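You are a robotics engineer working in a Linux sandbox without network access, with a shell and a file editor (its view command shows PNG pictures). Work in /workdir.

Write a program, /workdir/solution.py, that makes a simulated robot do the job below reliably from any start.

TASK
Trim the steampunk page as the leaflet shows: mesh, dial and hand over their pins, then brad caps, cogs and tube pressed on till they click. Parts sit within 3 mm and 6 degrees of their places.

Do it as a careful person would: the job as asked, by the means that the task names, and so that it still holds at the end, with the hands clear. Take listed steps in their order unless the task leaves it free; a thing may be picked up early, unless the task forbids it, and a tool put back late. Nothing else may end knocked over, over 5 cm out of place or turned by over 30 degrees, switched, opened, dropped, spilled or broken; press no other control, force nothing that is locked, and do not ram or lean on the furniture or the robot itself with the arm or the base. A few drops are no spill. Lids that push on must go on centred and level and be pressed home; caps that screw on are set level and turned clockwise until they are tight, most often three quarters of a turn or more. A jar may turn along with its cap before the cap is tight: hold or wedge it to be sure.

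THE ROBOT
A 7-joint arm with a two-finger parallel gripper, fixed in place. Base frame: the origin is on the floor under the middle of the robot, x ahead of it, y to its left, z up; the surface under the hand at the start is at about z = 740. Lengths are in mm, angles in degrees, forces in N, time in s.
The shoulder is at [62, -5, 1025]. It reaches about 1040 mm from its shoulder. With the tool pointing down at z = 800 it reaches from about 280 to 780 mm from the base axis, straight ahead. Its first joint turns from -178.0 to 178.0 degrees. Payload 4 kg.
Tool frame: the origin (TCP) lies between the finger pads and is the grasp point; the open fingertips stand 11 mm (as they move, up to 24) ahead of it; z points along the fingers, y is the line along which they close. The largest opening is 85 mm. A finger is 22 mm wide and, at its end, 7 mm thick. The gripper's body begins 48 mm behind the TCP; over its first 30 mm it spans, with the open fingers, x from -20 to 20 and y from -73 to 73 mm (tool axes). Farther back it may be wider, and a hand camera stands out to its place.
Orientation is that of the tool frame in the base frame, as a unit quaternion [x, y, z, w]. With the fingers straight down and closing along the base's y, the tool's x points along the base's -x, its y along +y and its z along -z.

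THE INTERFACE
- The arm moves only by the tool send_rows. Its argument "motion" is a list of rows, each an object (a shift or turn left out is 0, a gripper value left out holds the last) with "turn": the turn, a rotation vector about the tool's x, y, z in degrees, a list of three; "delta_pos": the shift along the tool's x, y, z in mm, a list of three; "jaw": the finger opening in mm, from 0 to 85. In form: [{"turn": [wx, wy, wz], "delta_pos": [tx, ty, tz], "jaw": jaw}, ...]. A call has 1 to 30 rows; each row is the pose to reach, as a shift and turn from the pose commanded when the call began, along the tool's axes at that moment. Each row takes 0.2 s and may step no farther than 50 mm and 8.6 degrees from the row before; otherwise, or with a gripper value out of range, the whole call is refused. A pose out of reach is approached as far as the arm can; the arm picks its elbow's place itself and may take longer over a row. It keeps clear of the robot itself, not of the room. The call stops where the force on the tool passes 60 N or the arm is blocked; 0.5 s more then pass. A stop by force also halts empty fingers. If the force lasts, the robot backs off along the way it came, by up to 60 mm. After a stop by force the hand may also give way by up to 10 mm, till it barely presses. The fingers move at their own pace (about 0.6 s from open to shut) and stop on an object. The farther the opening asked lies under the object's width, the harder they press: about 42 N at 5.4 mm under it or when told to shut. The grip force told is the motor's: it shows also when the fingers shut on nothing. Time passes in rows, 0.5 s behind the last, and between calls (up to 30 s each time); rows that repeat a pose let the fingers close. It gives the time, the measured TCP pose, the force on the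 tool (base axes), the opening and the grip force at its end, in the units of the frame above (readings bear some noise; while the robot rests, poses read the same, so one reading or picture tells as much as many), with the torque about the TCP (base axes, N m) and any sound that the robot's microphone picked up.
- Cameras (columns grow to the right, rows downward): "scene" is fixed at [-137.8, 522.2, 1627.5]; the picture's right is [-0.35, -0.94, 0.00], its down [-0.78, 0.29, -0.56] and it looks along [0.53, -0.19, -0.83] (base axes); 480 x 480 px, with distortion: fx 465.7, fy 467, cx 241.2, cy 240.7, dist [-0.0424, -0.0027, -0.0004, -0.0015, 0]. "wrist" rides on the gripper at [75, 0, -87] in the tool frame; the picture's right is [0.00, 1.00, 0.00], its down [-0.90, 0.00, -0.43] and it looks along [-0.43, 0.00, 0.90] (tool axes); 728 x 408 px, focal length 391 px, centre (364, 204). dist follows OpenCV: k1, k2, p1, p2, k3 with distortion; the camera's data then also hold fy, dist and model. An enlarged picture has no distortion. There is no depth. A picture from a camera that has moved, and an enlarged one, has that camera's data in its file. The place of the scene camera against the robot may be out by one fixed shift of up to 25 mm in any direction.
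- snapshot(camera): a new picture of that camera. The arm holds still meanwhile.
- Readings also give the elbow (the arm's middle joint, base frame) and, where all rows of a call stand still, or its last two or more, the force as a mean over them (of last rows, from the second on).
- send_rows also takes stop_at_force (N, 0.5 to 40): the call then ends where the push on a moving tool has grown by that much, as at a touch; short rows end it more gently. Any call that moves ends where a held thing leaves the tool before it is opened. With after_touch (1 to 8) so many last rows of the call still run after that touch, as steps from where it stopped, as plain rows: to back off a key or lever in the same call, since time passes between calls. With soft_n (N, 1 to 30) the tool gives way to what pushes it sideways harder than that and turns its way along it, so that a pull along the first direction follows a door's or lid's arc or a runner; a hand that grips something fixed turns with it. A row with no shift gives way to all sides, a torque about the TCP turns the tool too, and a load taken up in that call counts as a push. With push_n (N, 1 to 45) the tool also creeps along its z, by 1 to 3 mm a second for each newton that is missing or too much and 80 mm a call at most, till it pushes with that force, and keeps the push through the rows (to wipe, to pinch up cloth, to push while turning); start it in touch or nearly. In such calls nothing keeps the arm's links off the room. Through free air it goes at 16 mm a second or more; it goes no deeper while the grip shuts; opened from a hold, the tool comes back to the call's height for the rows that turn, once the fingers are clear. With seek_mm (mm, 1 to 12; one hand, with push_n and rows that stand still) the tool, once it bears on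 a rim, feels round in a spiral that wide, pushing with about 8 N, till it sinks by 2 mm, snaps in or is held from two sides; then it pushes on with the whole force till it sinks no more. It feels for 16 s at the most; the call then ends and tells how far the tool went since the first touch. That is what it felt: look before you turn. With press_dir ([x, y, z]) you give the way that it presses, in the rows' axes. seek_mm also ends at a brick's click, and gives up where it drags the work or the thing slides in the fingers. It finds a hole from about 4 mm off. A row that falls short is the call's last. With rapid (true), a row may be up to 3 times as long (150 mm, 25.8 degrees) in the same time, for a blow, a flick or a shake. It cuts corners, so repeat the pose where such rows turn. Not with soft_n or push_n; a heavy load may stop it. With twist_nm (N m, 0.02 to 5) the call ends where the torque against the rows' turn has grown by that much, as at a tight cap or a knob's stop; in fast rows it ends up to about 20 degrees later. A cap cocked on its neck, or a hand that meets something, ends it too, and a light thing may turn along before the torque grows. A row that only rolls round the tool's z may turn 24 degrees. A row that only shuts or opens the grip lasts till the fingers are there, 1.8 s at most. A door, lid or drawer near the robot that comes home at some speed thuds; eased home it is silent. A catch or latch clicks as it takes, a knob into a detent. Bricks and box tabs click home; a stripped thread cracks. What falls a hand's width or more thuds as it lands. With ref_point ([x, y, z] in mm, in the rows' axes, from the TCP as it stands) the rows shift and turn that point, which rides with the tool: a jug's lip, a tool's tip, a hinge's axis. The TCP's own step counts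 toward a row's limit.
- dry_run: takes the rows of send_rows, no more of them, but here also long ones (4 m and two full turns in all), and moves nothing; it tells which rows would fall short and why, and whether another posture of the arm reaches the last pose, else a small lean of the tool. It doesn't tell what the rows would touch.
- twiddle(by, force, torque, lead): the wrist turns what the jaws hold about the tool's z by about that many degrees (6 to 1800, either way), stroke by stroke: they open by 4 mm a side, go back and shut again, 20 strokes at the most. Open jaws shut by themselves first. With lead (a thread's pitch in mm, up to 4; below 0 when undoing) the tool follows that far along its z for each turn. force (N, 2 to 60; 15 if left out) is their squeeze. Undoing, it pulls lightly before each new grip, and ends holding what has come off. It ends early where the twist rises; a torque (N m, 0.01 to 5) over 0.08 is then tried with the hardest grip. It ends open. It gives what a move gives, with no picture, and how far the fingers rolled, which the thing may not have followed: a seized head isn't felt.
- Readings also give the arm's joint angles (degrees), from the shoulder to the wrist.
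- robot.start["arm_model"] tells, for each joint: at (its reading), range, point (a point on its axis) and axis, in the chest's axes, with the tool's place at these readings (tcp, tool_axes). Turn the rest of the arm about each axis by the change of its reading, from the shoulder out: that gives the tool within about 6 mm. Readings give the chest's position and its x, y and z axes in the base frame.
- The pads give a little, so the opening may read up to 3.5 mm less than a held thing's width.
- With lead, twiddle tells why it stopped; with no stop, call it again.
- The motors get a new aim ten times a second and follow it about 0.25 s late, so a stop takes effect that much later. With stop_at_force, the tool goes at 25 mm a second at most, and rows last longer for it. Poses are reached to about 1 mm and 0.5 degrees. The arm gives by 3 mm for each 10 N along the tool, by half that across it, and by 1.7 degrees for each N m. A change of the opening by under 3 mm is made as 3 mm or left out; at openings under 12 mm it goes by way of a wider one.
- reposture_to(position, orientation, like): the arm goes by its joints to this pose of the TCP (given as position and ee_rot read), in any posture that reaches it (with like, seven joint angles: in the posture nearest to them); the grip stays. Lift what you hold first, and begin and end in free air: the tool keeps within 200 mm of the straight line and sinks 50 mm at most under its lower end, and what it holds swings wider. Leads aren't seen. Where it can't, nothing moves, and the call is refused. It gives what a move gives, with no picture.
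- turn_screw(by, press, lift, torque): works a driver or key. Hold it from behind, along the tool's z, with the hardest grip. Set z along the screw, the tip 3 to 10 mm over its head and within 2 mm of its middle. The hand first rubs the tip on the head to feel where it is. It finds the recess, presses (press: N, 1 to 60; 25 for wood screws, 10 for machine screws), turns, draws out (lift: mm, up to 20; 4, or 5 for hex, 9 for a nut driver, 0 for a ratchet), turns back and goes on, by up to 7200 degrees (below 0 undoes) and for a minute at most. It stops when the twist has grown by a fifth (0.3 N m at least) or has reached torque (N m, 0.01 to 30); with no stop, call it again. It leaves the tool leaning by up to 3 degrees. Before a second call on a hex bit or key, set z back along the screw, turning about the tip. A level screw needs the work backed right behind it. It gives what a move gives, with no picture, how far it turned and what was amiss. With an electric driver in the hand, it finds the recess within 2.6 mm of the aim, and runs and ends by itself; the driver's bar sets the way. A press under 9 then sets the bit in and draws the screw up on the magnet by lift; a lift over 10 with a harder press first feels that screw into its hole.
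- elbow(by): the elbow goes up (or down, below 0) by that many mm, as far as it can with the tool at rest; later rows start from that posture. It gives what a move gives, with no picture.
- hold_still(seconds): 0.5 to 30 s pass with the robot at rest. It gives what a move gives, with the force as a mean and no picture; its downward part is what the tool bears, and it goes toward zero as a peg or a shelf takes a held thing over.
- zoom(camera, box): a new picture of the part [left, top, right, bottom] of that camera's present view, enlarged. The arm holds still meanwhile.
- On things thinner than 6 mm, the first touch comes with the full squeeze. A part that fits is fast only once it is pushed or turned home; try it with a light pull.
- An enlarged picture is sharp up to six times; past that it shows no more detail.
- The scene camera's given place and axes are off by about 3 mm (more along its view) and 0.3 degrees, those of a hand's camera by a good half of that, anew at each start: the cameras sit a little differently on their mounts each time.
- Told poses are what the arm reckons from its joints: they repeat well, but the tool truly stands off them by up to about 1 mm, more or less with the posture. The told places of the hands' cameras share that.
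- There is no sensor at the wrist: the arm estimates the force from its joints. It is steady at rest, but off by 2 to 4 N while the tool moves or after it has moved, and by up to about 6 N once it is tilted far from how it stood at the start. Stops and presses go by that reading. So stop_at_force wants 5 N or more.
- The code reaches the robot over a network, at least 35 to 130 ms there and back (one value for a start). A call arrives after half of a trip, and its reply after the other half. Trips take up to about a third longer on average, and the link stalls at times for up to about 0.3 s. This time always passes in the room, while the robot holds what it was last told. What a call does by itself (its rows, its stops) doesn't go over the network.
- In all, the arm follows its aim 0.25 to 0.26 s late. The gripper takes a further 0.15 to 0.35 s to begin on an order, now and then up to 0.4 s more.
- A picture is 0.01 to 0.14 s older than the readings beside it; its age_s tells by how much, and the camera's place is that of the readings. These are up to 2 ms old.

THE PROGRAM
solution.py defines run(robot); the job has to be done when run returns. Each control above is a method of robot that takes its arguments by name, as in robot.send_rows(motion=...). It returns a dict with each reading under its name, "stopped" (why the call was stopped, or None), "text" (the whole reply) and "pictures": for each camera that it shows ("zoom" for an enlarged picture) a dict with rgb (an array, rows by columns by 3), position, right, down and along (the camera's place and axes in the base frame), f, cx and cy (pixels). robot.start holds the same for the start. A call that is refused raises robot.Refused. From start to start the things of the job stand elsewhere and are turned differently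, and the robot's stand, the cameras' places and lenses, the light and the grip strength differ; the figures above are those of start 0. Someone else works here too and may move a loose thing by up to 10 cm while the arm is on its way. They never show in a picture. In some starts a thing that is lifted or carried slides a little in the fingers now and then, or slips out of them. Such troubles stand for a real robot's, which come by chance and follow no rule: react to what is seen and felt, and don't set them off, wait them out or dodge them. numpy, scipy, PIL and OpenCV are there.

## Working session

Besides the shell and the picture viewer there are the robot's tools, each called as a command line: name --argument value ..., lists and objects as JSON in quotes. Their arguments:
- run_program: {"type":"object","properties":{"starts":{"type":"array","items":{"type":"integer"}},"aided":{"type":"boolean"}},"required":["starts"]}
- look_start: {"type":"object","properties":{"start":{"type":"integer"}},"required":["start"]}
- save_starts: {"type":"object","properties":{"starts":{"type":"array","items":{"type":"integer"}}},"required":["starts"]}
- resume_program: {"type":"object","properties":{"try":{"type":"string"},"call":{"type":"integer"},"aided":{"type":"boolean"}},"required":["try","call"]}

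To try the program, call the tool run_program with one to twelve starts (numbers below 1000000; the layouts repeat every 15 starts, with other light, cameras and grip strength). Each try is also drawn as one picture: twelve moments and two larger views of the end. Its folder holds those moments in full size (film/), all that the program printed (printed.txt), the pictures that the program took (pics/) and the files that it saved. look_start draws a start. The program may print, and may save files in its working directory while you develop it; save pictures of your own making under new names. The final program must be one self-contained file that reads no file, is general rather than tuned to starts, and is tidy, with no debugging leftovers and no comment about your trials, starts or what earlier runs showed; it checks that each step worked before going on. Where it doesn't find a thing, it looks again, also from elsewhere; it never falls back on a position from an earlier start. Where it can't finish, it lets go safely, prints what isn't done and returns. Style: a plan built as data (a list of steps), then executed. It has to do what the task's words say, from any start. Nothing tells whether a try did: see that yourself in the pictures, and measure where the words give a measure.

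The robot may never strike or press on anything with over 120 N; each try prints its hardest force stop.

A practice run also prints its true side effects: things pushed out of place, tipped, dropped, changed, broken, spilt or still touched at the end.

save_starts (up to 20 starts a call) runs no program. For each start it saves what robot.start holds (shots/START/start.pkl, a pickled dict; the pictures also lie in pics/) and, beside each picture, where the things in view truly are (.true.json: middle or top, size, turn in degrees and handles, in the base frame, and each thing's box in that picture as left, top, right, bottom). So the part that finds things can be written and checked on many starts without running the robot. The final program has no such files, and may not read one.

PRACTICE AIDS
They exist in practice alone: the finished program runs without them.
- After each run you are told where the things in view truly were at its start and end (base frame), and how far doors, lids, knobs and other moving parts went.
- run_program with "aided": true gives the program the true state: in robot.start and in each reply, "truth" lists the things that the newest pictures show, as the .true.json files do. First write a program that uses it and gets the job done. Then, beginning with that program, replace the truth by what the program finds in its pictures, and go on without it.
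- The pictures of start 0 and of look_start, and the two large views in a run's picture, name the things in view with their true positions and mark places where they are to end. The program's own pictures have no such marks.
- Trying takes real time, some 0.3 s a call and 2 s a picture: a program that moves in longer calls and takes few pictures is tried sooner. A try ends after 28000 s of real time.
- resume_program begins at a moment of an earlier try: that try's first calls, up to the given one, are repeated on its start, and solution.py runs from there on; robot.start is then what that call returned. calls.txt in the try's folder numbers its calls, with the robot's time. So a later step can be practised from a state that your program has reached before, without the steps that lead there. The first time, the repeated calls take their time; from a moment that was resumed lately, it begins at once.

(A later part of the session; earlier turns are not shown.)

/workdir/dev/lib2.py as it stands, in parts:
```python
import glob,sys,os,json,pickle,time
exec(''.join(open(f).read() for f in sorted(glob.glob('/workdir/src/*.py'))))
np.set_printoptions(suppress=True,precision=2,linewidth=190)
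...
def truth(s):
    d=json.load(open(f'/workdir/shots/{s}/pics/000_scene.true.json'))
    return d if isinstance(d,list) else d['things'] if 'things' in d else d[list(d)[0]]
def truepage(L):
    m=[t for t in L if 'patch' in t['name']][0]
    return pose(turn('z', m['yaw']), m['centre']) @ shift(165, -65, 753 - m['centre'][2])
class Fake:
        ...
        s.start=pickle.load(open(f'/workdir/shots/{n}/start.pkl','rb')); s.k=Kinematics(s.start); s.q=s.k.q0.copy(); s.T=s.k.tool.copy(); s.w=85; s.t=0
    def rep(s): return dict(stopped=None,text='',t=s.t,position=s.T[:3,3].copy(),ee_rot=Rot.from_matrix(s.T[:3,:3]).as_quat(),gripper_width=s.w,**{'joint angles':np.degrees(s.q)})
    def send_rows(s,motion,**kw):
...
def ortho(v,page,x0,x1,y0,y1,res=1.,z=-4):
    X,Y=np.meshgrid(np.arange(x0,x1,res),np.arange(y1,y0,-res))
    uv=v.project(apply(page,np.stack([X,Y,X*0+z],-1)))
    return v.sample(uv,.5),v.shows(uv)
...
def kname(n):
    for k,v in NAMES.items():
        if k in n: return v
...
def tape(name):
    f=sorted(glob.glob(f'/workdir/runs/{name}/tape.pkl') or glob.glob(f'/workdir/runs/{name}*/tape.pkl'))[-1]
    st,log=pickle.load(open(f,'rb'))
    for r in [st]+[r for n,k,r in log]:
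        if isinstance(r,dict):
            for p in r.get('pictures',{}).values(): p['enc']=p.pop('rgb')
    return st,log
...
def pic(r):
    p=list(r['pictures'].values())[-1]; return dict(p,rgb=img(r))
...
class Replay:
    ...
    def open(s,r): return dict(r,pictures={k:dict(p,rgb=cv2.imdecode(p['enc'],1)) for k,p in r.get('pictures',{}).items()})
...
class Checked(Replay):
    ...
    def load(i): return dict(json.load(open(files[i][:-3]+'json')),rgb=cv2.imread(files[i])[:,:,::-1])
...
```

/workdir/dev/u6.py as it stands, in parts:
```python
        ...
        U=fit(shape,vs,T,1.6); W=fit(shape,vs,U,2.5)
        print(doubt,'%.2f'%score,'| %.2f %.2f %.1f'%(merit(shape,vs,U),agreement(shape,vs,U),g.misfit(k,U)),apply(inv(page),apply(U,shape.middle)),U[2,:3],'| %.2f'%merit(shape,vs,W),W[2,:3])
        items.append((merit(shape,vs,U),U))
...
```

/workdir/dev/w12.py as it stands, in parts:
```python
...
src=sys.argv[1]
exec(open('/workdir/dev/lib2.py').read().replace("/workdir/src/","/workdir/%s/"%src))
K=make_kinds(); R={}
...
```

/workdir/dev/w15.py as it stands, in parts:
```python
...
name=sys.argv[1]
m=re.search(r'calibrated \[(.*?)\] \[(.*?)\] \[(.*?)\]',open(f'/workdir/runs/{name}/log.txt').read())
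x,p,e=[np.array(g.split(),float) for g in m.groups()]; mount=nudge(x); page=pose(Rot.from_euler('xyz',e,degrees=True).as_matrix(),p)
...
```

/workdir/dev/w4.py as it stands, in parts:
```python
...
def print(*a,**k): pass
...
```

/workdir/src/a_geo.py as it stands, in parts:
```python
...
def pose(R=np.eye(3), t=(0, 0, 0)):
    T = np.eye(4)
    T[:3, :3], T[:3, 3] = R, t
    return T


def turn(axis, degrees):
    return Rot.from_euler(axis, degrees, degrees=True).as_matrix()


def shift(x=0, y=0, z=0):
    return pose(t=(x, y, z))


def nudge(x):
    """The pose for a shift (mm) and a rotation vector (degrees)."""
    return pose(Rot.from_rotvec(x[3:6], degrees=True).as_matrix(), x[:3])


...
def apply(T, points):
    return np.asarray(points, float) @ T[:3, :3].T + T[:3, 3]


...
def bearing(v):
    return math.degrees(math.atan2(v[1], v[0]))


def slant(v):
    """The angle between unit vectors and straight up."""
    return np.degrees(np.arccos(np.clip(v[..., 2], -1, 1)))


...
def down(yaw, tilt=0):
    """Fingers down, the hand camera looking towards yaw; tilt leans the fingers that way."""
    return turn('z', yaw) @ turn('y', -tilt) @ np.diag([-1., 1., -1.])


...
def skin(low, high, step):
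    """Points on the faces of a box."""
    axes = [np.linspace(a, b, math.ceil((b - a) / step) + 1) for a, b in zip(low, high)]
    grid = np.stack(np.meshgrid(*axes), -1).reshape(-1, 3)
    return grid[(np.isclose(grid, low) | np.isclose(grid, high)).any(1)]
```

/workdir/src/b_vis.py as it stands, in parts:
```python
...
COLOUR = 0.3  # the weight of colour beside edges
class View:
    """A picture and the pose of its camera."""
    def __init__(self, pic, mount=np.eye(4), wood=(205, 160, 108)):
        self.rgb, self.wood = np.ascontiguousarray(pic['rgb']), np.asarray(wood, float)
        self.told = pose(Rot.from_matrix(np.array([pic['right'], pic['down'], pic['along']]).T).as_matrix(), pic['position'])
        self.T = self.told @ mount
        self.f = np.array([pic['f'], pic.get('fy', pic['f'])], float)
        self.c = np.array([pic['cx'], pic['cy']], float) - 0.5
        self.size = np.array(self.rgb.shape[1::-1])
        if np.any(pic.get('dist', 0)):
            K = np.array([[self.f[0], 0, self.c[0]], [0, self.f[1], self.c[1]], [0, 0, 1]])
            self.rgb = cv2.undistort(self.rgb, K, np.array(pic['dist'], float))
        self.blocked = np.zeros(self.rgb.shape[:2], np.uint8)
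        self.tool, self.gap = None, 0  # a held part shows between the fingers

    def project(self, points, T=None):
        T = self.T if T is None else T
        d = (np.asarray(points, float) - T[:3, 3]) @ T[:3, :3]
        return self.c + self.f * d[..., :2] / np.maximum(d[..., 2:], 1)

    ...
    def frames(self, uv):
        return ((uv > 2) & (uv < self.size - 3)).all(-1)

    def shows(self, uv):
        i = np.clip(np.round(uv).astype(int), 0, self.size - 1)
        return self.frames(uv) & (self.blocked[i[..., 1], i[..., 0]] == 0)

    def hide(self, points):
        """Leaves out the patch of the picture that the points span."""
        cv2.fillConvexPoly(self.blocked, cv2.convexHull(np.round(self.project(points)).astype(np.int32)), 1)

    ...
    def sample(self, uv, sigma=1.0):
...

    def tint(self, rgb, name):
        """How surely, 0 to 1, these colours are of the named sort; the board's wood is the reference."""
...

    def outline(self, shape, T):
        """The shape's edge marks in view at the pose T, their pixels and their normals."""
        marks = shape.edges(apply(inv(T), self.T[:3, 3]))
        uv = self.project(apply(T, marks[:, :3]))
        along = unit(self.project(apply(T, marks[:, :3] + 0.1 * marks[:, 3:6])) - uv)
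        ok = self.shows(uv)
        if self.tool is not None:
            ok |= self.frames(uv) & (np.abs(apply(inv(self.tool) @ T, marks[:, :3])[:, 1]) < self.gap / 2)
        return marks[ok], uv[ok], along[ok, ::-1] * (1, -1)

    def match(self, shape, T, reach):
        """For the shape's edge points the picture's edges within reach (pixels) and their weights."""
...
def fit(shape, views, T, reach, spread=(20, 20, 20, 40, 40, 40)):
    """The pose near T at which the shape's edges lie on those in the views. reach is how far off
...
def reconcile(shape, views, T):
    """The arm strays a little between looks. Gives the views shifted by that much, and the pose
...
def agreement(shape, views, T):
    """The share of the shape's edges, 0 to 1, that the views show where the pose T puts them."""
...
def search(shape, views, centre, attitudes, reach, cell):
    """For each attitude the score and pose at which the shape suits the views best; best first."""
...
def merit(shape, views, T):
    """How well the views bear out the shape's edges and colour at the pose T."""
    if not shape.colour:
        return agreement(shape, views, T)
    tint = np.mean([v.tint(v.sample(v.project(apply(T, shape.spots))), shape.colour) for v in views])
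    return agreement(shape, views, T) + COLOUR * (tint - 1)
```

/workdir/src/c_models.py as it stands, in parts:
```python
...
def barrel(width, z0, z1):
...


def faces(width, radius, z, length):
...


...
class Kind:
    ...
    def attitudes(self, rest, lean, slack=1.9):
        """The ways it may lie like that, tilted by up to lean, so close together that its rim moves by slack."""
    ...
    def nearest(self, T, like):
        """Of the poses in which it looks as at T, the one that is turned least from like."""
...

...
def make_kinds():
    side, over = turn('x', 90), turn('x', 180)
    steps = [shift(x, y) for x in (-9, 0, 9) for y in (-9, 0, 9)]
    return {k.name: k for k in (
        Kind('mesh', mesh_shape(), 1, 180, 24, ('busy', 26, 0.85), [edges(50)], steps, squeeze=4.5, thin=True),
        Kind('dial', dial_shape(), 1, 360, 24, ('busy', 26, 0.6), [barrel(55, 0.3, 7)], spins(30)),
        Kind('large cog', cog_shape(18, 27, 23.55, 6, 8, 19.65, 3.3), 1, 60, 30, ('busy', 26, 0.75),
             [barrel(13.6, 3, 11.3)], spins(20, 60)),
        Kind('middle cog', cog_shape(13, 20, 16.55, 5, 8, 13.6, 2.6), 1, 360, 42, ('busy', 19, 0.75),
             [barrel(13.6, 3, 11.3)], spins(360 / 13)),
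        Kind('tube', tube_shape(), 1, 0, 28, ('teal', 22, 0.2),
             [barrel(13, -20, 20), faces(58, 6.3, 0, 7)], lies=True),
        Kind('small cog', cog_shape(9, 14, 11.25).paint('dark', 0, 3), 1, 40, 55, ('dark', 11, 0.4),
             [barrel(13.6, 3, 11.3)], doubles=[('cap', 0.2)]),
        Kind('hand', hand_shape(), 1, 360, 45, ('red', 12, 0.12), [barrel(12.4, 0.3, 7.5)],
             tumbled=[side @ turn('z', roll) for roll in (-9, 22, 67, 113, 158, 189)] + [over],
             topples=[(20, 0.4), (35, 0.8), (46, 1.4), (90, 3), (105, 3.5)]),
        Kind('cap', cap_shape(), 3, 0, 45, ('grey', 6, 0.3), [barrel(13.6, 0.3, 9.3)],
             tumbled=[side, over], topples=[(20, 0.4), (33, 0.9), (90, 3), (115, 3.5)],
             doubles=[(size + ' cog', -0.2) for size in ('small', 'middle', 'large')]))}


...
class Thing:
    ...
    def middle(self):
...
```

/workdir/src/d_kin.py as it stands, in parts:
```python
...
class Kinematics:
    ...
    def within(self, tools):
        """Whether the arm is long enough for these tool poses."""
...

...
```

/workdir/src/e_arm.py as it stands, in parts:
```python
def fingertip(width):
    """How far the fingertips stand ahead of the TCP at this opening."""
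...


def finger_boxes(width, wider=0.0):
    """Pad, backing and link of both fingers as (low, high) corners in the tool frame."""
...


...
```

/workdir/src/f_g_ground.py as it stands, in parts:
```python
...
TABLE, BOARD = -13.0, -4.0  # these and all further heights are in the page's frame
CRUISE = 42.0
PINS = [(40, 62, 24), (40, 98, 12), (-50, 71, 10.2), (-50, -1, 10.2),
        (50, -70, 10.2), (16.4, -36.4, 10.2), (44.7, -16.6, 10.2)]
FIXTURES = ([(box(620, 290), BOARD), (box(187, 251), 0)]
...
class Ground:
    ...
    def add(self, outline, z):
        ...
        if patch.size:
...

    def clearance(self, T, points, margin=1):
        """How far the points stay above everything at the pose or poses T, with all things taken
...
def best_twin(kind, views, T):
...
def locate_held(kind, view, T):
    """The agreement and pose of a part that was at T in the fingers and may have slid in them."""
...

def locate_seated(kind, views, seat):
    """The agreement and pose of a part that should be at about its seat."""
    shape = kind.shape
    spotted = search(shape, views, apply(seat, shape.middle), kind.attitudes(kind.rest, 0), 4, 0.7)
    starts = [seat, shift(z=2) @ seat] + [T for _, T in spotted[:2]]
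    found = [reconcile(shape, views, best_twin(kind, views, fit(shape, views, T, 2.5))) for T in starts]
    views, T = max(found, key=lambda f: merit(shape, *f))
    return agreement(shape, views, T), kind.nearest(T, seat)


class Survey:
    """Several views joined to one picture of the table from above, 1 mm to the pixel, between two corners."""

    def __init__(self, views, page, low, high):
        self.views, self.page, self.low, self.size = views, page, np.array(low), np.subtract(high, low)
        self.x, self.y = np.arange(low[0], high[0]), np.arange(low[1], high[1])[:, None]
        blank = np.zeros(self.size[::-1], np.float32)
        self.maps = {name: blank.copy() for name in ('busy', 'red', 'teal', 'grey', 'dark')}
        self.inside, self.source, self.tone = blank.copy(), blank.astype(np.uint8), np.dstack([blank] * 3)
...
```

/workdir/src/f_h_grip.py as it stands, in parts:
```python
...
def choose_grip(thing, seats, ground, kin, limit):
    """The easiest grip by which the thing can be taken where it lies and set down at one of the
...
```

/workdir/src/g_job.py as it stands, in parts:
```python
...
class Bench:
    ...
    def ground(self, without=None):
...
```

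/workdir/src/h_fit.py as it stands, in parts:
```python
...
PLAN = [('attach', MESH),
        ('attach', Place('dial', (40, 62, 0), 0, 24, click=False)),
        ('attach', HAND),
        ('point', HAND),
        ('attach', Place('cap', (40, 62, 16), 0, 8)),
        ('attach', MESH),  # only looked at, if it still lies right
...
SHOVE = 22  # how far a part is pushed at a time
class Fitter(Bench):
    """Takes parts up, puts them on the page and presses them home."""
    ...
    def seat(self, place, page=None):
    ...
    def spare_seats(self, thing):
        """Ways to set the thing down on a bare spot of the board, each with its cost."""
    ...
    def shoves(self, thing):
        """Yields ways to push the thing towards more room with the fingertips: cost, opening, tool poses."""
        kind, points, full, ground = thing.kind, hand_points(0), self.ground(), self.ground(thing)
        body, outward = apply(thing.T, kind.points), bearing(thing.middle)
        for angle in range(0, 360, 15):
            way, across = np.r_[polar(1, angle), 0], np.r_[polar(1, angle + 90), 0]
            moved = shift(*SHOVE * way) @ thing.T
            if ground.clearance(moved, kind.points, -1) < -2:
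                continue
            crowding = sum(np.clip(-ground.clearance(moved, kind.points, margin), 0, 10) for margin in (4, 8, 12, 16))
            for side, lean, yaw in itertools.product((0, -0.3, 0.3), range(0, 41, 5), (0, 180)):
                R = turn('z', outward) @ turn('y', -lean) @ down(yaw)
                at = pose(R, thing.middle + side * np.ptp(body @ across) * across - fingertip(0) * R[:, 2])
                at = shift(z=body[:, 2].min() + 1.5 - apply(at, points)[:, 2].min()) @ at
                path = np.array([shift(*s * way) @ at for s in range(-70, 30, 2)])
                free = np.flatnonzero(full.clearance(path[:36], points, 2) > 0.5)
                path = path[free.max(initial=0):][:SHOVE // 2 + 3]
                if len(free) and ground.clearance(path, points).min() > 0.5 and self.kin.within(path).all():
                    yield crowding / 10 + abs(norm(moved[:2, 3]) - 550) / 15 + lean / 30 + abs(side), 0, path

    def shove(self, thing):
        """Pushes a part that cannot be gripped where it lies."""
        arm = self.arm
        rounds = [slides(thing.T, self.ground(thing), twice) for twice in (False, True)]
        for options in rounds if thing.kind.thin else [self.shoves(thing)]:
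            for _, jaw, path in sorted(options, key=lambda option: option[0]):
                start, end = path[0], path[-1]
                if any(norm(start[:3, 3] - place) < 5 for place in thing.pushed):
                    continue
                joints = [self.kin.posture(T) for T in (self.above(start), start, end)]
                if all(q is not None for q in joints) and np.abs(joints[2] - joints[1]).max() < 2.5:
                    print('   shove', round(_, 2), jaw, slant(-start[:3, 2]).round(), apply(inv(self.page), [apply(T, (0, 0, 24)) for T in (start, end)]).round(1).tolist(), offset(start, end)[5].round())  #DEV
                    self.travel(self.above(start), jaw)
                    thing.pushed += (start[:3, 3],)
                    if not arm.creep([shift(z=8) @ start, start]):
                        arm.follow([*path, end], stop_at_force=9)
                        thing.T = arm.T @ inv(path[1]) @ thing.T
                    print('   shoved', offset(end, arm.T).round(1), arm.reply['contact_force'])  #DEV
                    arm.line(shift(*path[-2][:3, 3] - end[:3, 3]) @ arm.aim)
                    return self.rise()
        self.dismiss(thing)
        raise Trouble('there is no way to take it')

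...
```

View /tmp/w15.png

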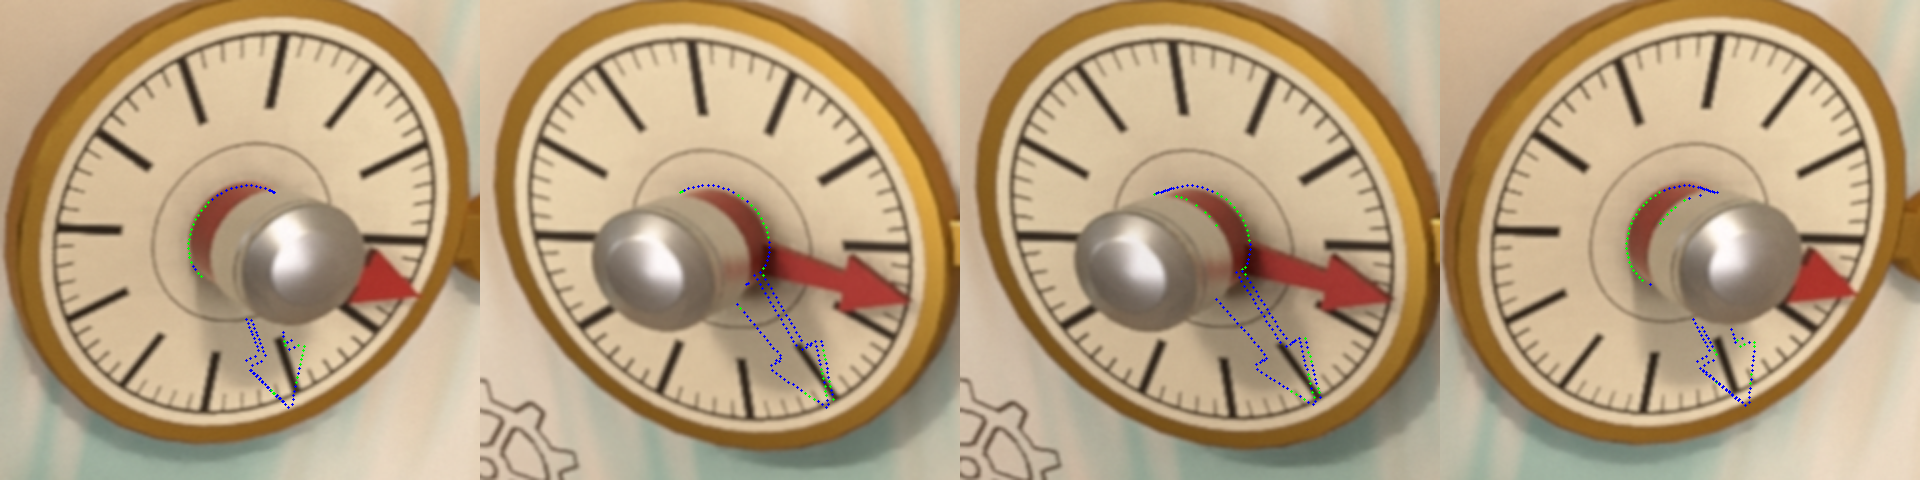

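```bash
cd /workdir; python - <<'E'
import glob,re,collections,numpy as np
S=collections.defaultdict(list)
order=['mesh','dial','hand','cap','cap','cap','large','middle','small','tube']
for p in sorted(glob.glob('runs/0[45]*/log.txt')):
    cur=None; fin=0; L=open(p).read().splitlines()
    nf=sum('check' in l for l in L[max([i for i,l in enumerate(L) if '== final' in l] or [len(L)]):])
    for l in L:
        if l.startswith('== '): cur=l.split()[2] if 'final' not in l else 'final'
        m=re.match(r'\s+check ([\d.]+).*\[\s*(?:\S+\s+)?(\S+)\s*\]$',l)
        if m:
            k=cur
            if cur=='final':
                k='f_'+order[fin] if nf==10 else 'f?'; fin+=1
            S[k].append((float(m.group(2)),float(m.group(1))))
for k,v in S.items(): print(k,len(v),sorted(v)[:7])
E
cat src/f_h_grip.py
```

```text
mesh 32 [(0.27, 0.34), (0.38, 0.4), (0.48, 0.87), (0.81, 0.81), (0.81, 0.83), (0.83, 0.83), (0.84, 0.84)]
dial 15 [(0.66, 0.85), (0.75, 0.75), (0.79, 0.79), (0.8, 0.8), (0.81, 0.82), (0.84, 0.84), (0.84, 0.88)]
hand 57 [(0.01, 0.4), (0.44, 0.84), (0.51, 0.83), (0.55, 0.8), (0.58, 0.81), (0.59, 0.74), (0.6, 0.82)]
cap 48 [(0.09, 0.4), (0.15, 0.45), (0.15, 0.46), (0.17, 0.49), (0.65, 0.65), (0.65, 0.67), (0.65, 0.72)]
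large 14 [(0.66, 0.67), (0.78, 0.78), (0.8, 0.8), (0.81, 0.81), (0.81, 0.82), (0.82, 0.83), (0.83, 0.83)]
middle 14 [(0.55, 0.85), (0.62, 0.62), (0.7, 0.7), (0.73, 0.73), (0.74, 0.74), (0.77, 0.77), (0.77, 0.82)]
small 16 [(0.57, 0.67), (0.62, 0.63), (0.64, 0.65), (0.65, 0.65), (0.65, 0.67), (0.66, 0.66), (0.66, 0.66)]
tube 14 [(0.65, 0.82), (0.7, 0.76), (0.71, 0.76), (0.72, 0.75), (0.72, 0.77), (0.72, 0.77), (0.74, 0.82)]
f_mesh 14 [(0.74, 0.81), (0.78, 0.81), (0.78, 0.81), (0.78, 0.81), (0.78, 0.82), (0.79, 0.82), (0.79, 0.83)]
f_dial 14 [(0.74, 0.88), (0.78, 0.89), (0.79, 0.86), (0.82, 0.82), (0.86, 0.86), (0.88, 0.88), (0.88, 0.88)]
f_hand 14 [(-0.01, 0.42), (0.63, 0.76), (0.67, 0.81), (0.67, 0.81), (0.67, 0.84), (0.69, 0.83), (0.69, 0.83)]
f_cap 42 [(0.49, 0.79), (0.61, 0.82), (0.62, 0.82), (0.64, 0.68), (0.69, 0.73), (0.7, 0.71), (0.7, 0.72)]
f_large 14 [(0.62, 0.62), (0.64, 0.66), (0.71, 0.71), (0.75, 0.78), (0.79, 0.79), (0.8, 0.8), (0.81, 0.81)]
f_middle 14 [(0.71, 0.71), (0.78, 0.78), (0.78, 0.79), (0.79, 0.79), (0.79, 0.79), (0.81, 0.81), (0.81, 0.81)]
f_small 14 [(0.65, 0.65), (0.67, 0.66), (0.67, 0.67), (0.68, 0.69), (0.7, 0.7), (0.7, 0.7), (0.7, 0.71)]
f_tube 14 [(0.68, 0.72), (0.69, 0.79), (0.7, 0.77), (0.71, 0.78), (0.75, 0.8), (0.76, 0.79), (0.77, 0.8)]
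f? 5 [(0.73, 0.86), (0.77, 0.75), (0.8, 0.83), (0.83, 0.86), (0.88, 0.88)]
# ---------------------------------------------------------------- choosing a grip

STEEPEST = 62  # how far the hand may lean, in degrees


@dataclass
class Grip:
    hold: np.ndarray  # the tool's pose in the part's frame
    width: float
    opening: float
    seat: np.ndarray


def lean_cost(cosines, weight):
    lean = np.degrees(np.arccos(np.clip(cosines, -1, 1)))
    return np.where(lean < STEEPEST, weight * (lean / 30) ** 2, np.inf)


def fouling_cost(kind, width, hold):
    """The cost of the fingers coming near those pieces of the part that they are not to touch."""
    x, y, z = np.moveaxis(np.float32(kind.points - hold[:, None, :3, 3]) @ np.float32(hold[:, :3, :3]), -1, 0)
    gap = np.where(np.abs(y) > width / 2 + 0.8, np.maximum(z - fingertip(width), np.abs(x) - 11.5), 9).min(1)
    return np.where(gap > 0.3, 0.4 * np.maximum(0, 1.3 - gap), np.inf)


def room_cost(ground, tools, width, opening, least):
    """The cost of the hand coming near anything at these poses and on its way in."""
    points = hand_points(width, opening)
    room = ground.clearance(tools, points)
    cost = np.where(room > least, np.where(least > 0, 0.4, 0.15) * np.maximum(0, 1.2 - room), np.inf)
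    ok = np.isfinite(cost)
    for back in (5, 12):
        cost[ok] += np.where(ground.clearance(tools[ok] @ shift(z=-back), points) > 0, 0, np.inf)
    cost[ok] += 0.7 * (ground.clearance(tools[ok], points, 3) < np.minimum(room[ok], 0) - 0.5)
    cost[ok] += 2.0 * (ground.clearance(tools[ok], BODY, 8) < 6)
    return cost


def choose_grip(thing, seats, ground, kin, limit):
    """The easiest grip by which the thing can be taken where it lies and set down at one of the
    seats, which are (pose, cost, drop allowed); None if none costs less than limit."""
    kind, best = thing.kind, None
    places, extra, drops = map(np.array, zip(*seats))
    downs, known = -places[:, 2, :3], {}

    def reach_cost(tool):
        key = tuple(np.round(np.r_[8 * tool[:3, :3].ravel(), tool[:3, 3] / 25]))
        if key not in known:
            q = kin.posture(tool)
            known[key] = np.inf if q is None or kin.solve(shift(z=55) @ tool, q) is None else 0.4 * kin.strain(q)
        return known[key]

    def taking_cost(hold):
        tools = thing.T @ hold
        again = sum(np.einsum('nij,ij->n', tools[:, :3, :3], T[:3, :3]) > 2.75 for T in thing.tried)
        reached = kin.within(tools) & kin.within(shift(z=55) @ tools)
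        return np.where(reached, lean_cost(-tools[:, 2, 2], 0.4) + 0.8 * again, np.inf)

    def seating_costs(hold):
        return lean_cost(hold[:, :3, 2] @ downs.T, 0.7) + extra

    for pinch in kind.pinches:
        cost = np.array([pinch.costs + taking_cost(F @ pinch.holds) for F in pinch.frames])
        bound = cost + np.array([seating_costs(F @ pinch.holds).min(1) for F in pinch.frames])
        for batch in np.array_split(np.argsort(bound, axis=None), math.ceil(bound.size / 400)):
            if bound.flat[batch[0]] >= limit:
                break
            hold = pinch.frames[batch // len(pinch.holds)] @ pinch.holds[batch % len(pinch.holds)]
            sofar = cost.flat[batch] + fouling_cost(kind, pinch.width, hold)
            hold, sofar = hold[sofar < limit], sofar[sofar < limit]
            tools, at_seat, openings = thing.T @ hold, seating_costs(hold), np.array([11, 6]) + pinch.width
            rooms = np.array([room_cost(ground, tools, pinch.width, o, -1.2 if kind.thin else 0.3) + 0.6 * k
                              for k, o in enumerate(openings)])
            sofar = sofar + rooms.min(0)
            for i in np.argsort(sofar + at_seat.min(1)):
                if sofar[i] + at_seat[i].min() >= limit:
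                    break
                spent = sofar[i] + reach_cost(tools[i])
                near = np.flatnonzero(spent + at_seat[i] < limit)
                room = room_cost(ground, places[near] @ hold[i], pinch.width, pinch.width + 6, -drops[near])
                totals = spent + at_seat[i, near] + room
                for j in np.argsort(totals)[:12]:
                    if totals[j] < limit:
                        total = totals[j] + reach_cost(places[near[j]] @ hold[i])
                        if total < limit:
                            best = Grip(hold[i], pinch.width, openings[rooms[:, i].argmin()], places[near[j]])
                            limit = total - 0.08
    print('   grip cost %.2f' % limit, best and (slant(-(thing.T @ best.hold)[:3, 2]).round(), slant(-(best.seat @ best.hold)[:3, 2]).round(), best.opening, apply(best.hold, (0, 0, fingertip(best.width))).round(1), ground.clearance(thing.T @ best.hold, hand_points(best.width)).round(1), ground.clearance(best.seat @ best.hold, hand_points(best.width)).round(1)))  #DEV
    return best


def slides(T, ground, twice):
    """Yields ways to push the mesh by an edge to where it can be pinched, or with twice to where a
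    second push may do that: cost, opening and tool poses. Only when it lies flat can it be steered."""
    half = np.array([25, 43, 0])
    plate, fingers, holds = skin(-half, half, 3), hand_points(50, 61), edges(50, (20, -20), (0.6,)).holds
    bends = (0,) if twice or slant(T[:3, 2]) > 3 else (0, 1, -1, 2, -2)
    for side, bend in itertools.product(range(0, 360, 90), bends):
        reach = half[side // 90 % 2]
        frame = pose(turn('z', bearing(T[:3, 0]) + side), T[:3, 3]) @ shift(x=-reach)
        step = frame @ pose(turn('z', bend), (3, 0, 0)) @ inv(frame)
        lying, moves = [ground.settle(T, plate)], [frame @ shift(x=-4), frame]
        while len(lying) < 55 - 8 * abs(bend) and ground.clearance(step @ lying[-1], plate, 0) > -1.4:
            lying.append(ground.settle(step @ lying[-1], plate))
            moves.append(step @ moves[-1])
        free, onward = np.array([ground.clearance(U @ holds, fingers, 2).max() > -0.8 for U in lying]), {}
        for jaw, off, about in itertools.product((34, 24, 12, 0), (0, -6, 6), (0, 180)):
            if jaw < 12 * (bool(off) + bool(bend)):
                continue
            path = np.array(moves) @ pose(down(about), (-11, off, fingertip(jaw)))
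            lifts = np.maximum.accumulate(0.2 - ground.clearance(path, hand_points(jaw, jaw + 7)))[1:]
            edge = at_height(spin(box(0, jaw + 4, (-reach, off)), side), 0)
            lowest = np.minimum.accumulate([apply(U, edge)[:, 2].min() for U in [T] + lying])[1:] - frame[2, 3]
            ends = np.flatnonzero(lifts < lowest + 0.8)[1:-1]
            for k in {*ends[3::6], *ends[-1:]} if twice else ends[free[ends - 1] & free[ends] & free[ends + 1]]:
                if k not in onward:
                    onward[k] = (min((way[0] for way in slides(lying[k], ground, False)), default=9) if twice
                                 else 0.3 * (6 - free[max(0, k - 2):k + 4].sum()))
                cost = onward[k] + (k + 3) / (6 + min(jaw, 24)) + abs(bend) / 2 + abs(off) / 40
                yield cost, jaw, shift(z=lifts[k]) @ path[:k + 2]
```

```bash
cd /workdir; ls runs/058_start9/ runs/058_start9/film | head -30
```

```text
runs/058_start9/:
calls.txt
film
film.png
log.txt
pics
printed.txt
solution.py
tape.pkl

runs/058_start9/film:
00_0s.png
01_35s.png
02_81s.png
03_148s.png
04_217s.png
05_307s.png
06_394s.png
07_552s.png
08_767s.png
09_947s.png
10_1121s.png
11_1249s.png
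```

View /workdir/shots/9/pics/000_scene.png

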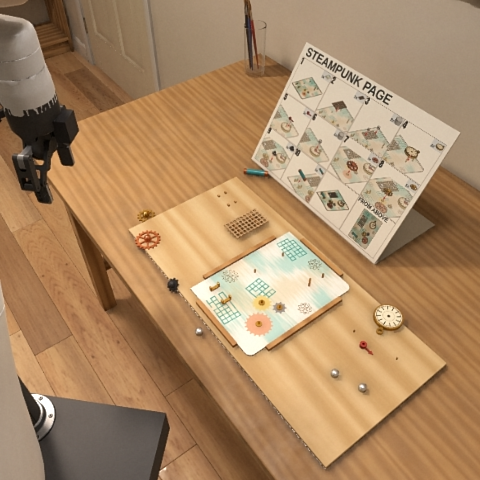

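```bash
cd /workdir; cat > dev/w16.py <<'E'
exec(open('/workdir/dev/lib2.py').read())
out=[]
for n in range(15):
    st=pickle.load(open(f'/workdir/shots/{n}/start.pkl','rb')); v=View(st['pictures']['scene'])
    try: page=truepage(truth(n))
    except Exception: continue
    im,ok=ortho(v,page,-330,330,-280,-100,1.,-13); im=np.ascontiguousarray(im.astype(np.uint8))
    for y in (-145,-200): im[-100-y,::4]=(0,0,255)
    out.append(im)
out+=[out[0]*0]*(-len(out)%3)
cv2.imwrite('/tmp/w16.png',np.vstack([np.hstack(out[i:i+3]) for i in range(0,len(out),3)])[:,:,::-1])
E
python dev/w16.py
```

```text
(no output)
```

View /tmp/w16.png

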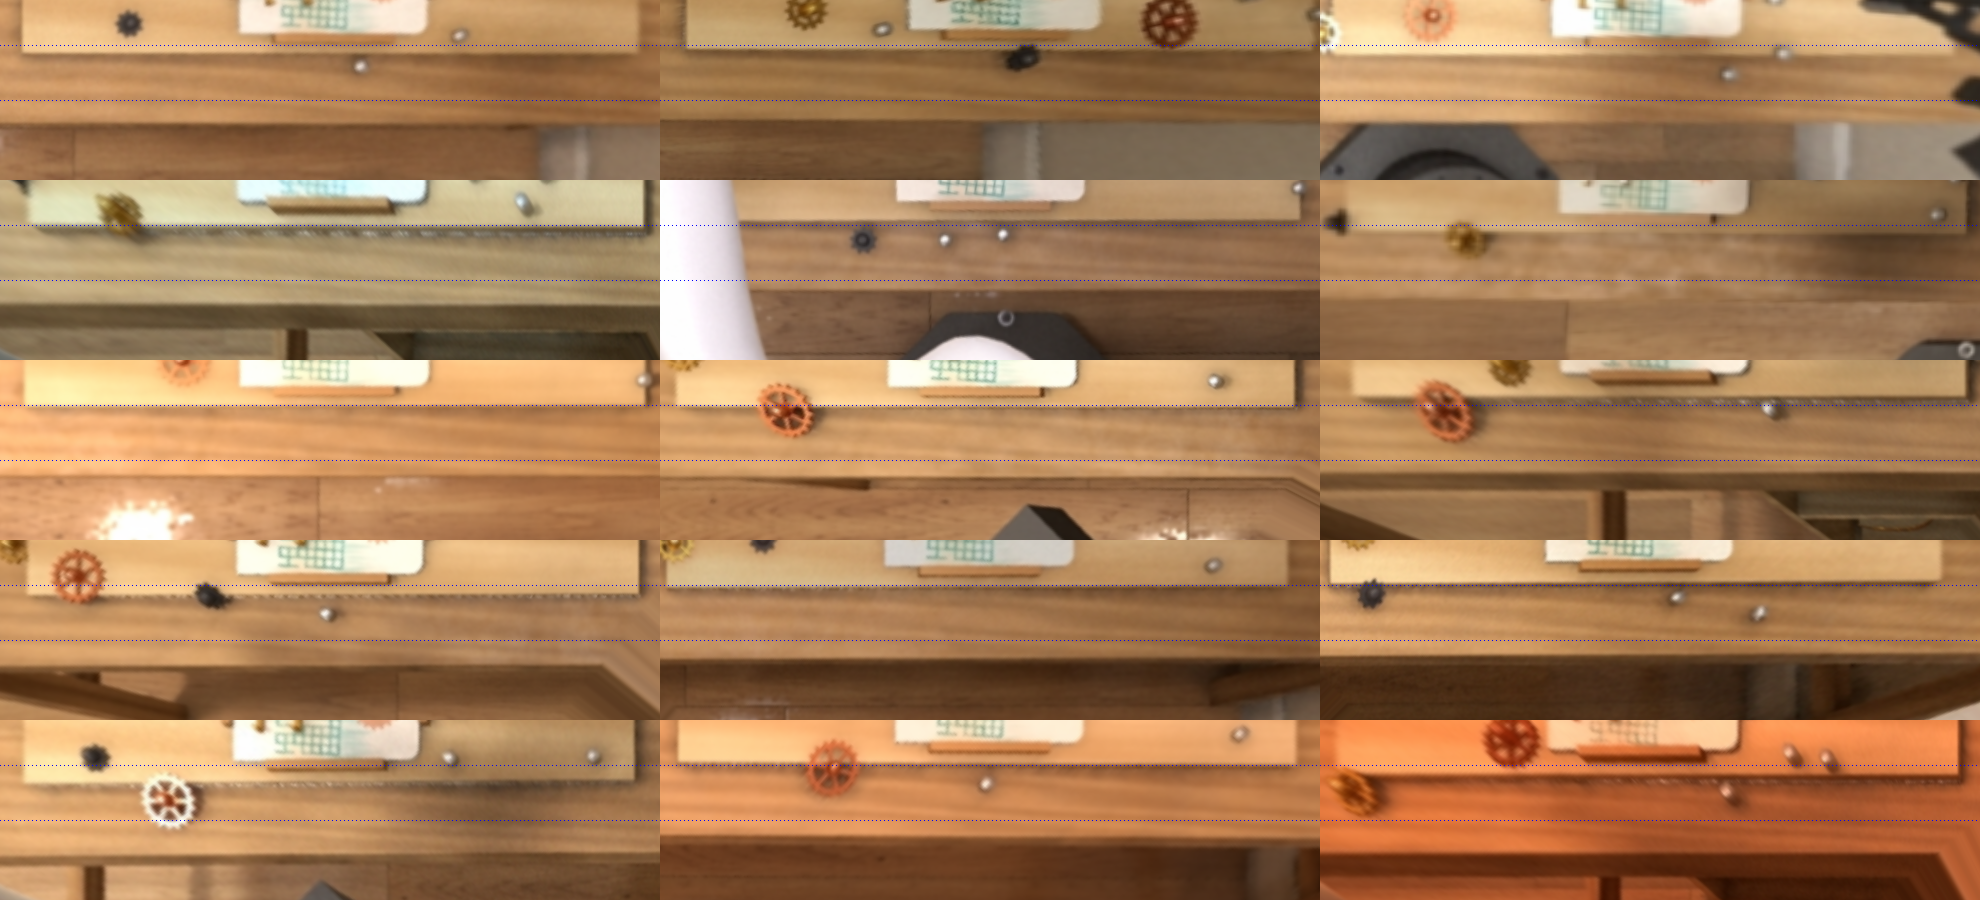

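```bash
cd /workdir; python - <<'E'
p='src/f_g_ground.py'; s=open(p).read()
old=s[s.index('def locate_seated'):s.index('class Survey')]
new='''def locate_seated(kind, views, seat):
    """The merit and pose of a part that should be at about its seat, turned any way about its pin."""
    shape = copy.copy(kind.shape)
    shape.middle, shape.radius = shape.middle * (0, 0, 1), shape.radius + norm(shape.middle[:2])
    spotted = search(shape, views, apply(seat, shape.middle), kind.attitudes(kind.rest, 0), 4, 0.7)
    starts = [seat, shift(z=2) @ seat] + [T for _, T in spotted[:2]]
    found = [reconcile(shape, views, best_twin(kind, views, fit(shape, views, T, 2.5))) for T in starts]
    views, T = max(found, key=lambda f: merit(shape, *f))
    return merit(shape, views, T), kind.nearest(T, seat)


'''
s=s.replace(old,new)
s=s.replace("CRUISE = 42.0\n","CRUISE = 42.0\nBRINK = -180.0  # nothing is pushed nearer to the table's front edge than this y\n")
open(p,'w').write(s)
p='src/c_models.py'; s=open(p).read()
s=s.replace("[barrel(13.6, 0.3, 9.3)],\n","[barrel(13.6, 0.3, 9.3), faces(12, 1.5, 6, 3)],\n")
open(p,'w').write(s)
p='src/h_fit.py'; s=open(p).read()
old=s[s.index("            if ground.clearance(moved, kind.points, -1) < -2:"):s.index("    def shove(self")]
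new='''            if ground.clearance(moved, kind.points, -1) < -2 or (inv(self.page) @ moved)[1, 3] < BRINK and self.page[:3, 1] @ way < 0:
                continue
            crowding = sum(np.clip(-ground.clearance(moved, kind.points, margin), 0, 10) for margin in (4, 8, 12, 16))
            cost = crowding / 10 + abs(norm(moved[:2, 3]) - 550) / 15
            for side, (lean, height), yaw in itertools.product((0, -0.3, 0.3), stances, (0, 180)):
                R = turn('z', outward) @ turn('y', -lean) @ down(yaw)
                at = pose(R, thing.middle + side * np.ptp(body @ across) * across - fingertip(0) * R[:, 2])
                at = shift(z=body[:, 2].min() + height - apply(at, points)[:, 2].min()) @ at
                path = np.array([shift(*s * way) @ at for s in range(-70, 30, 2)])
                free = np.flatnonzero(full.clearance(path[:36], points, 2) > 0.5)
                path = path[free.max(initial=0):][:SHOVE // 2 + 3]
                if len(free) and ground.clearance(path, points).min() > 0.5 and self.kin.within(path).all():
                    yield cost + lean / 30 + abs(side) + height / 15, 0, path

'''
s=s.replace(old,new)
s=s.replace("""        body, outward = apply(thing.T, kind.points), bearing(thing.middle)
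""","""        body, outward = apply(thing.T, kind.points), bearing(thing.middle)
        stances = [(lean, 1.5) for lean in range(0, 41, 5)] + [(0, h) for h in (5.3, 10) if h < np.ptp(body[:, 2]) - 2]
""")
open(p,'w').write(s)
E
cat > dev/w17.py <<'E'
exec(open('/workdir/dev/lib2.py').read())
import io,contextlib
f=Fitter(Fake(9)); f.page=truepage(truth(9)); f.leaflet=[(-330,200),(330,200)]; k=f.kinds[sys.argv[1]]; place=[p for _,p in PLAN if p.part==k.name][-1]
for name,x,y0,z,sgn in (('front',-60,-145,TABLE,-1),('rim in',0,-126,0,1),('rim out',0,135,BOARD,1))[:int(sys.argv[2])]:
  for gap in (0.7,4):
    row=[]
    for yaw in range(0,360,30):
        R=turn('z',yaw)@turn('x',87); P=k.points@R.T
        T=f.page@pose(R,(x,y0+sgn*gap-(P[:,1].max() if sgn<0 else P[:,1].min()),z-P[:,2].min()))
        t=Thing(k,T); f.things=[t]; g=f.ground(t); seat=f.seat(place); t0=time.time()
        with contextlib.redirect_stdout(io.StringIO()):
            if gr:=choose_grip(t,[(seat@S,0,3.5) for S in k.same],g,f.kin,5): r='D'
            elif gr:=choose_grip(t,f.spare_seats(t),g,f.kin,9): r='S%.0f/%.0f'%(gr.width,slant(gr.seat[:3,2]))
            else:
                o=sorted(f.shoves(t),key=lambda o:o[0])
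                r='P%.0f'%bearing((inv(f.page)@o[0][2][-1]-inv(f.page)@o[0][2][0])[:3,3]) if o else '-'
        row.append('%s(%.0fs)'%(r,time.time()-t0))
    print(name,gap,*row,flush=True)
E
OMP_NUM_THREADS=1 timeout 560 python dev/w17.py cap 3 & OMP_NUM_THREADS=1 python dev/w15.py 058_start170 600; wait
```

```text
830 [30.0]
   search -0.05 [  17.3    6.8   -7.     0.     0.  -137.4]
   search -0.06 [  16.9    6.6   -5.2    0.     0.  -116.7]
   search -0.07 [  16.5    6.9   -4.6    0.     0.  -109.7]
   search -0.07 [-2.8 -3.1 -0.   0.  -0.  42.6]
   search -0.07 [  17.6    7.    -5.8    0.     0.  -123.6]
  ->0.44 [ 0.1 -0.2  0.4 -3.  -4.  45.7] 0.4412884289946723
842 [30.0]
   search -0.05 [  17.4    6.6   -5.8    0.     0.  -116.7]
   search -0.05 [  17.4    6.8   -7.     0.     0.  -137.4]
   search -0.06 [  16.3    6.8   -5.2    0.     0.  -109.7]
   search -0.07 [-2.8 -3.1 -0.   0.  -0.  42.6]
   search -0.07 [  17.7    7.    -5.8    0.     0.  -123.6]
  ->0.66 [-0.3 -0.2 -0.3 -2.4  0.2 44.8] 0.30269666930915573
front 0.7 D(1s) S14/33(1s) S14/33(1s) S12/87(1s) P-165(2s) S14/33(1s) S14/33(1s) S14/33(1s) P-165(2s) S12/87(1s) S14/33(1s) S14/33(1s)
front 4 D(0s) S14/33(1s) S14/33(2s) S12/87(1s) S12/87(2s) S14/33(1s) S14/33(1s) S14/33(1s) S12/87(1s) S12/87(1s) S14/33(1s) S14/33(1s)
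rim in 0.7 S14/33(1s) S14/87(1s) S14/33(1s) D(0s) D(0s) D(0s) D(1s) S14/33(1s) S14/33(1s) S14/33(1s) S14/33(1s) S14/33(1s)
rim in 4 S14/33(1s) S14/87(2s) S14/33(1s) D(0s) D(0s) D(0s) D(1s) D(1s) S14/33(1s) S14/33(1s) S14/33(1s) S14/33(1s)
rim out 0.7 S14/33(1s) S14/33(1s) S14/33(1s) S12/87(1s) P45(2s) S14/87(1s) S14/33(0s) S14/87(1s) P45(1s) S12/87(1s) S14/33(1s) S14/33(1s)
rim out 4 D(0s) S14/33(1s) D(0s) S12/87(1s) S12/87(1s) S14/33(1s) S14/87(0s) S14/87(0s) S12/87(1s) S12/87(1s) S14/33(1s) S14/33(1s)
```

```bash
cd /workdir; cp src_bak_056/h_fit.py src/h_fit.py; python - <<'E'
p='src/h_fit.py'; s=open(p).read()
s=s.replace("""            if ground.clearance(moved, kind.points, -1) < -2:
                continue
""","""            brink = (inv(self.page) @ moved)[1, 3] < BRINK and self.page[:3, 1] @ way < 0
            if brink or ground.clearance(moved, kind.points, -1) < -2:
                continue
""")
open(p,'w').write(s)
p='src/b_vis.py'; s=open(p).read()
s=s.replace('''        ok = self.shows(uv)
        if self.tool is not None:
            ok |= self.frames(uv) & (np.abs(apply(inv(self.tool) @ T, marks[:, :3])[:, 1]) < self.gap / 2)
        return marks[ok]''','''        ok = self.sees(apply(T, marks[:, :3]))
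        return marks[ok]''')
s=s.replace('''    def hide(self, points):''','''    def sees(self, points):
        uv = self.project(points)
        held = self.tool is not None and np.abs(apply(inv(self.tool), points)[:, 1]) < self.gap / 2
        return self.shows(uv) | self.frames(uv) & held

    def hide(self, points):''')
s=s.replace('''    tint = np.mean([v.tint(v.sample(v.project(apply(T, shape.spots))), shape.colour) for v in views])
    return agreement(shape, views, T) + COLOUR * (tint - 1)''','''    spots = apply(T, shape.spots)
    tints = np.concatenate([v.tint(v.sample(v.project(spots)), shape.colour)[v.sees(spots)] for v in views])
    return agreement(shape, views, T) + COLOUR * (tints.sum() / max(len(tints), len(spots) / 2) - 1)''')
open(p,'w').write(s)
E
cat > dev/w18.py <<'E'
import sys
src=sys.argv[1]
exec(open('/workdir/dev/lib2.py').read().replace("/workdir/src/","/workdir/%s/"%src))
import re
K=make_kinds()
# held parts: every zoom with the fingers shut, started from the true pose with some error
for name in sys.argv[2:]:
    m=re.search(r'calibrated \[(.*?)\] \[(.*?)\] \[(.*?)\]',open(f'/workdir/runs/{name}/log.txt').read())
    x,p,e=[np.array(g.split(),float) for g in m.groups()]; mount=nudge(x); page=pose(Rot.from_euler('xyz',e,degrees=True).as_matrix(),p)
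    st,log=tape(name); zs=[i for i,(n,k,r) in enumerate(log) if n=='zoom' and isinstance(r,dict)]
    views=[View(pic(log[i][2]),mount) for i in zs[:5]]
    bare=apply(page,[(x,y,BOARD) for x in np.r_[-300:-110:10,120:310:10] for y in range(-140,141,10)])
    wood=np.median(np.vstack([v.sample(v.project(bare))[v.shows(v.project(bare))] for v in views]),0)
    for i in zs:
        r=[r for n,k,r in log[:i] if isinstance(r,dict) and 'gripper_width' in r][-1]
        if r['gripper_width']>70: continue
        tool=pose(Rot.from_quat(r['ee_rot']).as_matrix(),r['position']); w=r['gripper_width']
        L=[t for t in log[i][2]['truth'] if kname(t['name']) and 'board' not in t['name']]
        t=min(L,key=lambda t:norm(t['centre']-apply(tool,(0,0,25))))
        k=K[kname(t['name'])]
        if not k.shape.colour or (t.get('tilt') or 0)>8 and not k.lies: continue
        v=View(pic(log[i][2]),mount,wood); v.tool,v.gap=tool,w
        for low,high in finger_boxes(w): v.hide(apply(tool,skin(np.subtract(low,1),np.add(high,1),100)))
        R=turn('z',t['yaw'])@k.rest; T=pose(R,t['centre']-R@k.shape.middle); out=[]
        for d in (0,4,-7):
            s,U=locate_held(k,v,shift(*tool[:3,0]*d)@T); out.append('%.2f %.1f'%(s,norm(U[:3,3]-T[:3,3])))
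        print(name[-3:],i,k.name,*out,sep=' | ')
E
OMP_NUM_THREADS=1 python dev/w15.py 058_start170 600 | grep -v search; D="058_start170 058_start5 058_start2 058_start11"; (OMP_NUM_THREADS=1 timeout 550 python dev/w18.py src $D >/tmp/a.txt & OMP_NUM_THREADS=1 timeout 550 python dev/w18.py src_bak_056 $D > /tmp/b.txt; wait); paste /tmp/b.txt <(cut -d'|' -f4- /tmp/a.txt)
```

```text
830 [30.0]
  ->0.56 [ 0.1 -0.2  0.4 -3.  -4.  45.7] 0.5648260089784174
842 [30.0]
  ->0.78 [-0.3 -0.2 -0.3 -2.4  0.2 44.8] 0.41686353049540004
170 | 77 | mesh | 0.81 10.4 | 0.81 10.4 | 0.77 1.4	 0.81 10.4 | 0.81 10.4 | 0.77 1.4
170 | 305 | hand | 0.73 0.5 | 0.80 3.2 | 0.80 3.2	 0.73 0.5 | 0.80 3.2 | 0.80 3.2
170 | 395 | cap | 0.88 2.5 | 0.88 2.5 | 0.88 2.5	 0.88 2.5 | 0.88 2.5 | 0.88 2.5
170 | 462 | cap | 0.78 1.1 | 0.36 12.6 | 0.36 7.1	 0.78 1.1 | 0.36 12.6 | 0.36 7.1
170 | 524 | cap | 0.75 0.8 | 0.30 3.8 | 0.36 3.5	 0.75 0.8 | 0.26 11.0 | 0.23 7.0
170 | 744 | small cog | 0.51 0.8 | 0.36 2.0 | 0.33 1.4	 0.51 0.8 | 0.36 2.0 | 0.33 1.4
170 | 807 | tube | 0.78 0.8 | 0.84 1.6 | 0.81 1.4	 0.78 0.8 | 0.84 1.6 | 0.81 1.4
rt5 | 68 | mesh | 0.85 0.7 | 0.85 0.7 | 0.85 0.7	 0.85 0.7 | 0.85 0.7 | 0.85 0.7
rt5 | 231 | hand | 0.84 0.5 | 0.84 2.3 | 0.84 2.3	 0.84 0.5 | 0.84 2.3 | 0.84 2.3
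rt5 | 310 | cap | 0.87 1.1 | 0.42 2.9 | 0.44 2.8	 0.87 1.1 | 0.44 18.5 | 0.61 8.4
rt5 | 379 | cap | 0.88 1.4 | 0.57 4.4 | 0.39 9.6	 0.88 1.4 | 0.57 4.4 | 0.44 4.4
rt5 | 439 | cap | 0.81 1.4 | 0.52 4.0 | 0.43 11.6	 0.81 1.4 | 0.40 11.4 | 0.43 11.6
rt5 | 632 | small cog | 0.70 0.6 | 0.66 1.2 | 0.65 1.1	 0.70 0.6 | 0.66 1.2 | 0.65 1.1
rt5 | 697 | tube | 0.83 2.9 | 0.82 1.6 | 0.81 1.3	 0.83 2.9 | 0.82 1.6 | 0.81 1.3
rt2 | 65 | mesh | 0.85 0.6 | 0.85 0.6 | 0.85 0.6	 0.85 0.6 | 0.85 0.6 | 0.85 0.6
rt2 | 171 | hand | 0.90 0.6 | 0.93 2.1 | 0.93 2.0	 0.90 0.6 | 0.93 2.1 | 0.93 2.0
rt2 | 245 | cap | 0.72 0.5 | 0.41 3.9 | 0.39 5.7	 0.72 0.5 | 0.41 3.9 | 0.29 6.6
rt2 | 311 | cap | 0.76 0.6 | 0.47 9.8 | 0.48 10.0	 0.76 0.6 | 0.32 19.2 | 0.36 16.2
rt2 | 373 | cap | 0.82 0.7 | 0.88 1.0 | 0.86 2.3	 0.82 0.7 | 0.88 1.0 | 0.86 2.3
rt2 | 558 | small cog | 0.55 0.8 | 0.63 2.0 | 0.41 2.5	 0.55 0.8 | 0.63 2.0 | 0.41 2.5
rt2 | 624 | tube | 0.88 0.5 | 0.89 2.1 | 0.88 1.0	 0.88 0.5 | 0.89 2.1 | 0.88 1.0
t11 | 64 | mesh | 0.78 0.8 | 0.78 0.8 | 0.78 0.8	 0.78 0.8 | 0.78 0.8 | 0.78 0.8
t11 | 191 | hand | 0.85 0.4 | 0.89 1.6 | 0.88 1.9	 0.85 0.4 | 0.89 1.6 | 0.88 1.6
t11 | 268 | cap | 0.75 0.9 | 0.37 10.6 | 0.37 8.6	 0.75 0.9 | 0.37 10.6 | 0.28 15.0
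t11 | 337 | cap | 0.80 1.0 | 0.49 4.4 | 0.37 13.7	 0.80 1.0 | 0.51 2.1 | 0.34 12.5
t11 | 437 | cap | 0.78 0.5 | 0.36 11.6 | 0.37 11.6	 0.78 0.5 | 0.36 11.6 | 0.35 13.0
t11 | 621 | small cog | 0.51 0.1 | 0.59 2.3 | 0.36 2.9	 0.51 0.1 | 0.59 2.3 | 0.36 1.6
t11 | 681 | tube | 0.84 0.4 | 0.82 1.7 | 0.82 1.7	 0.84 0.4 | 0.82 1.7 | 0.82 1.7
```

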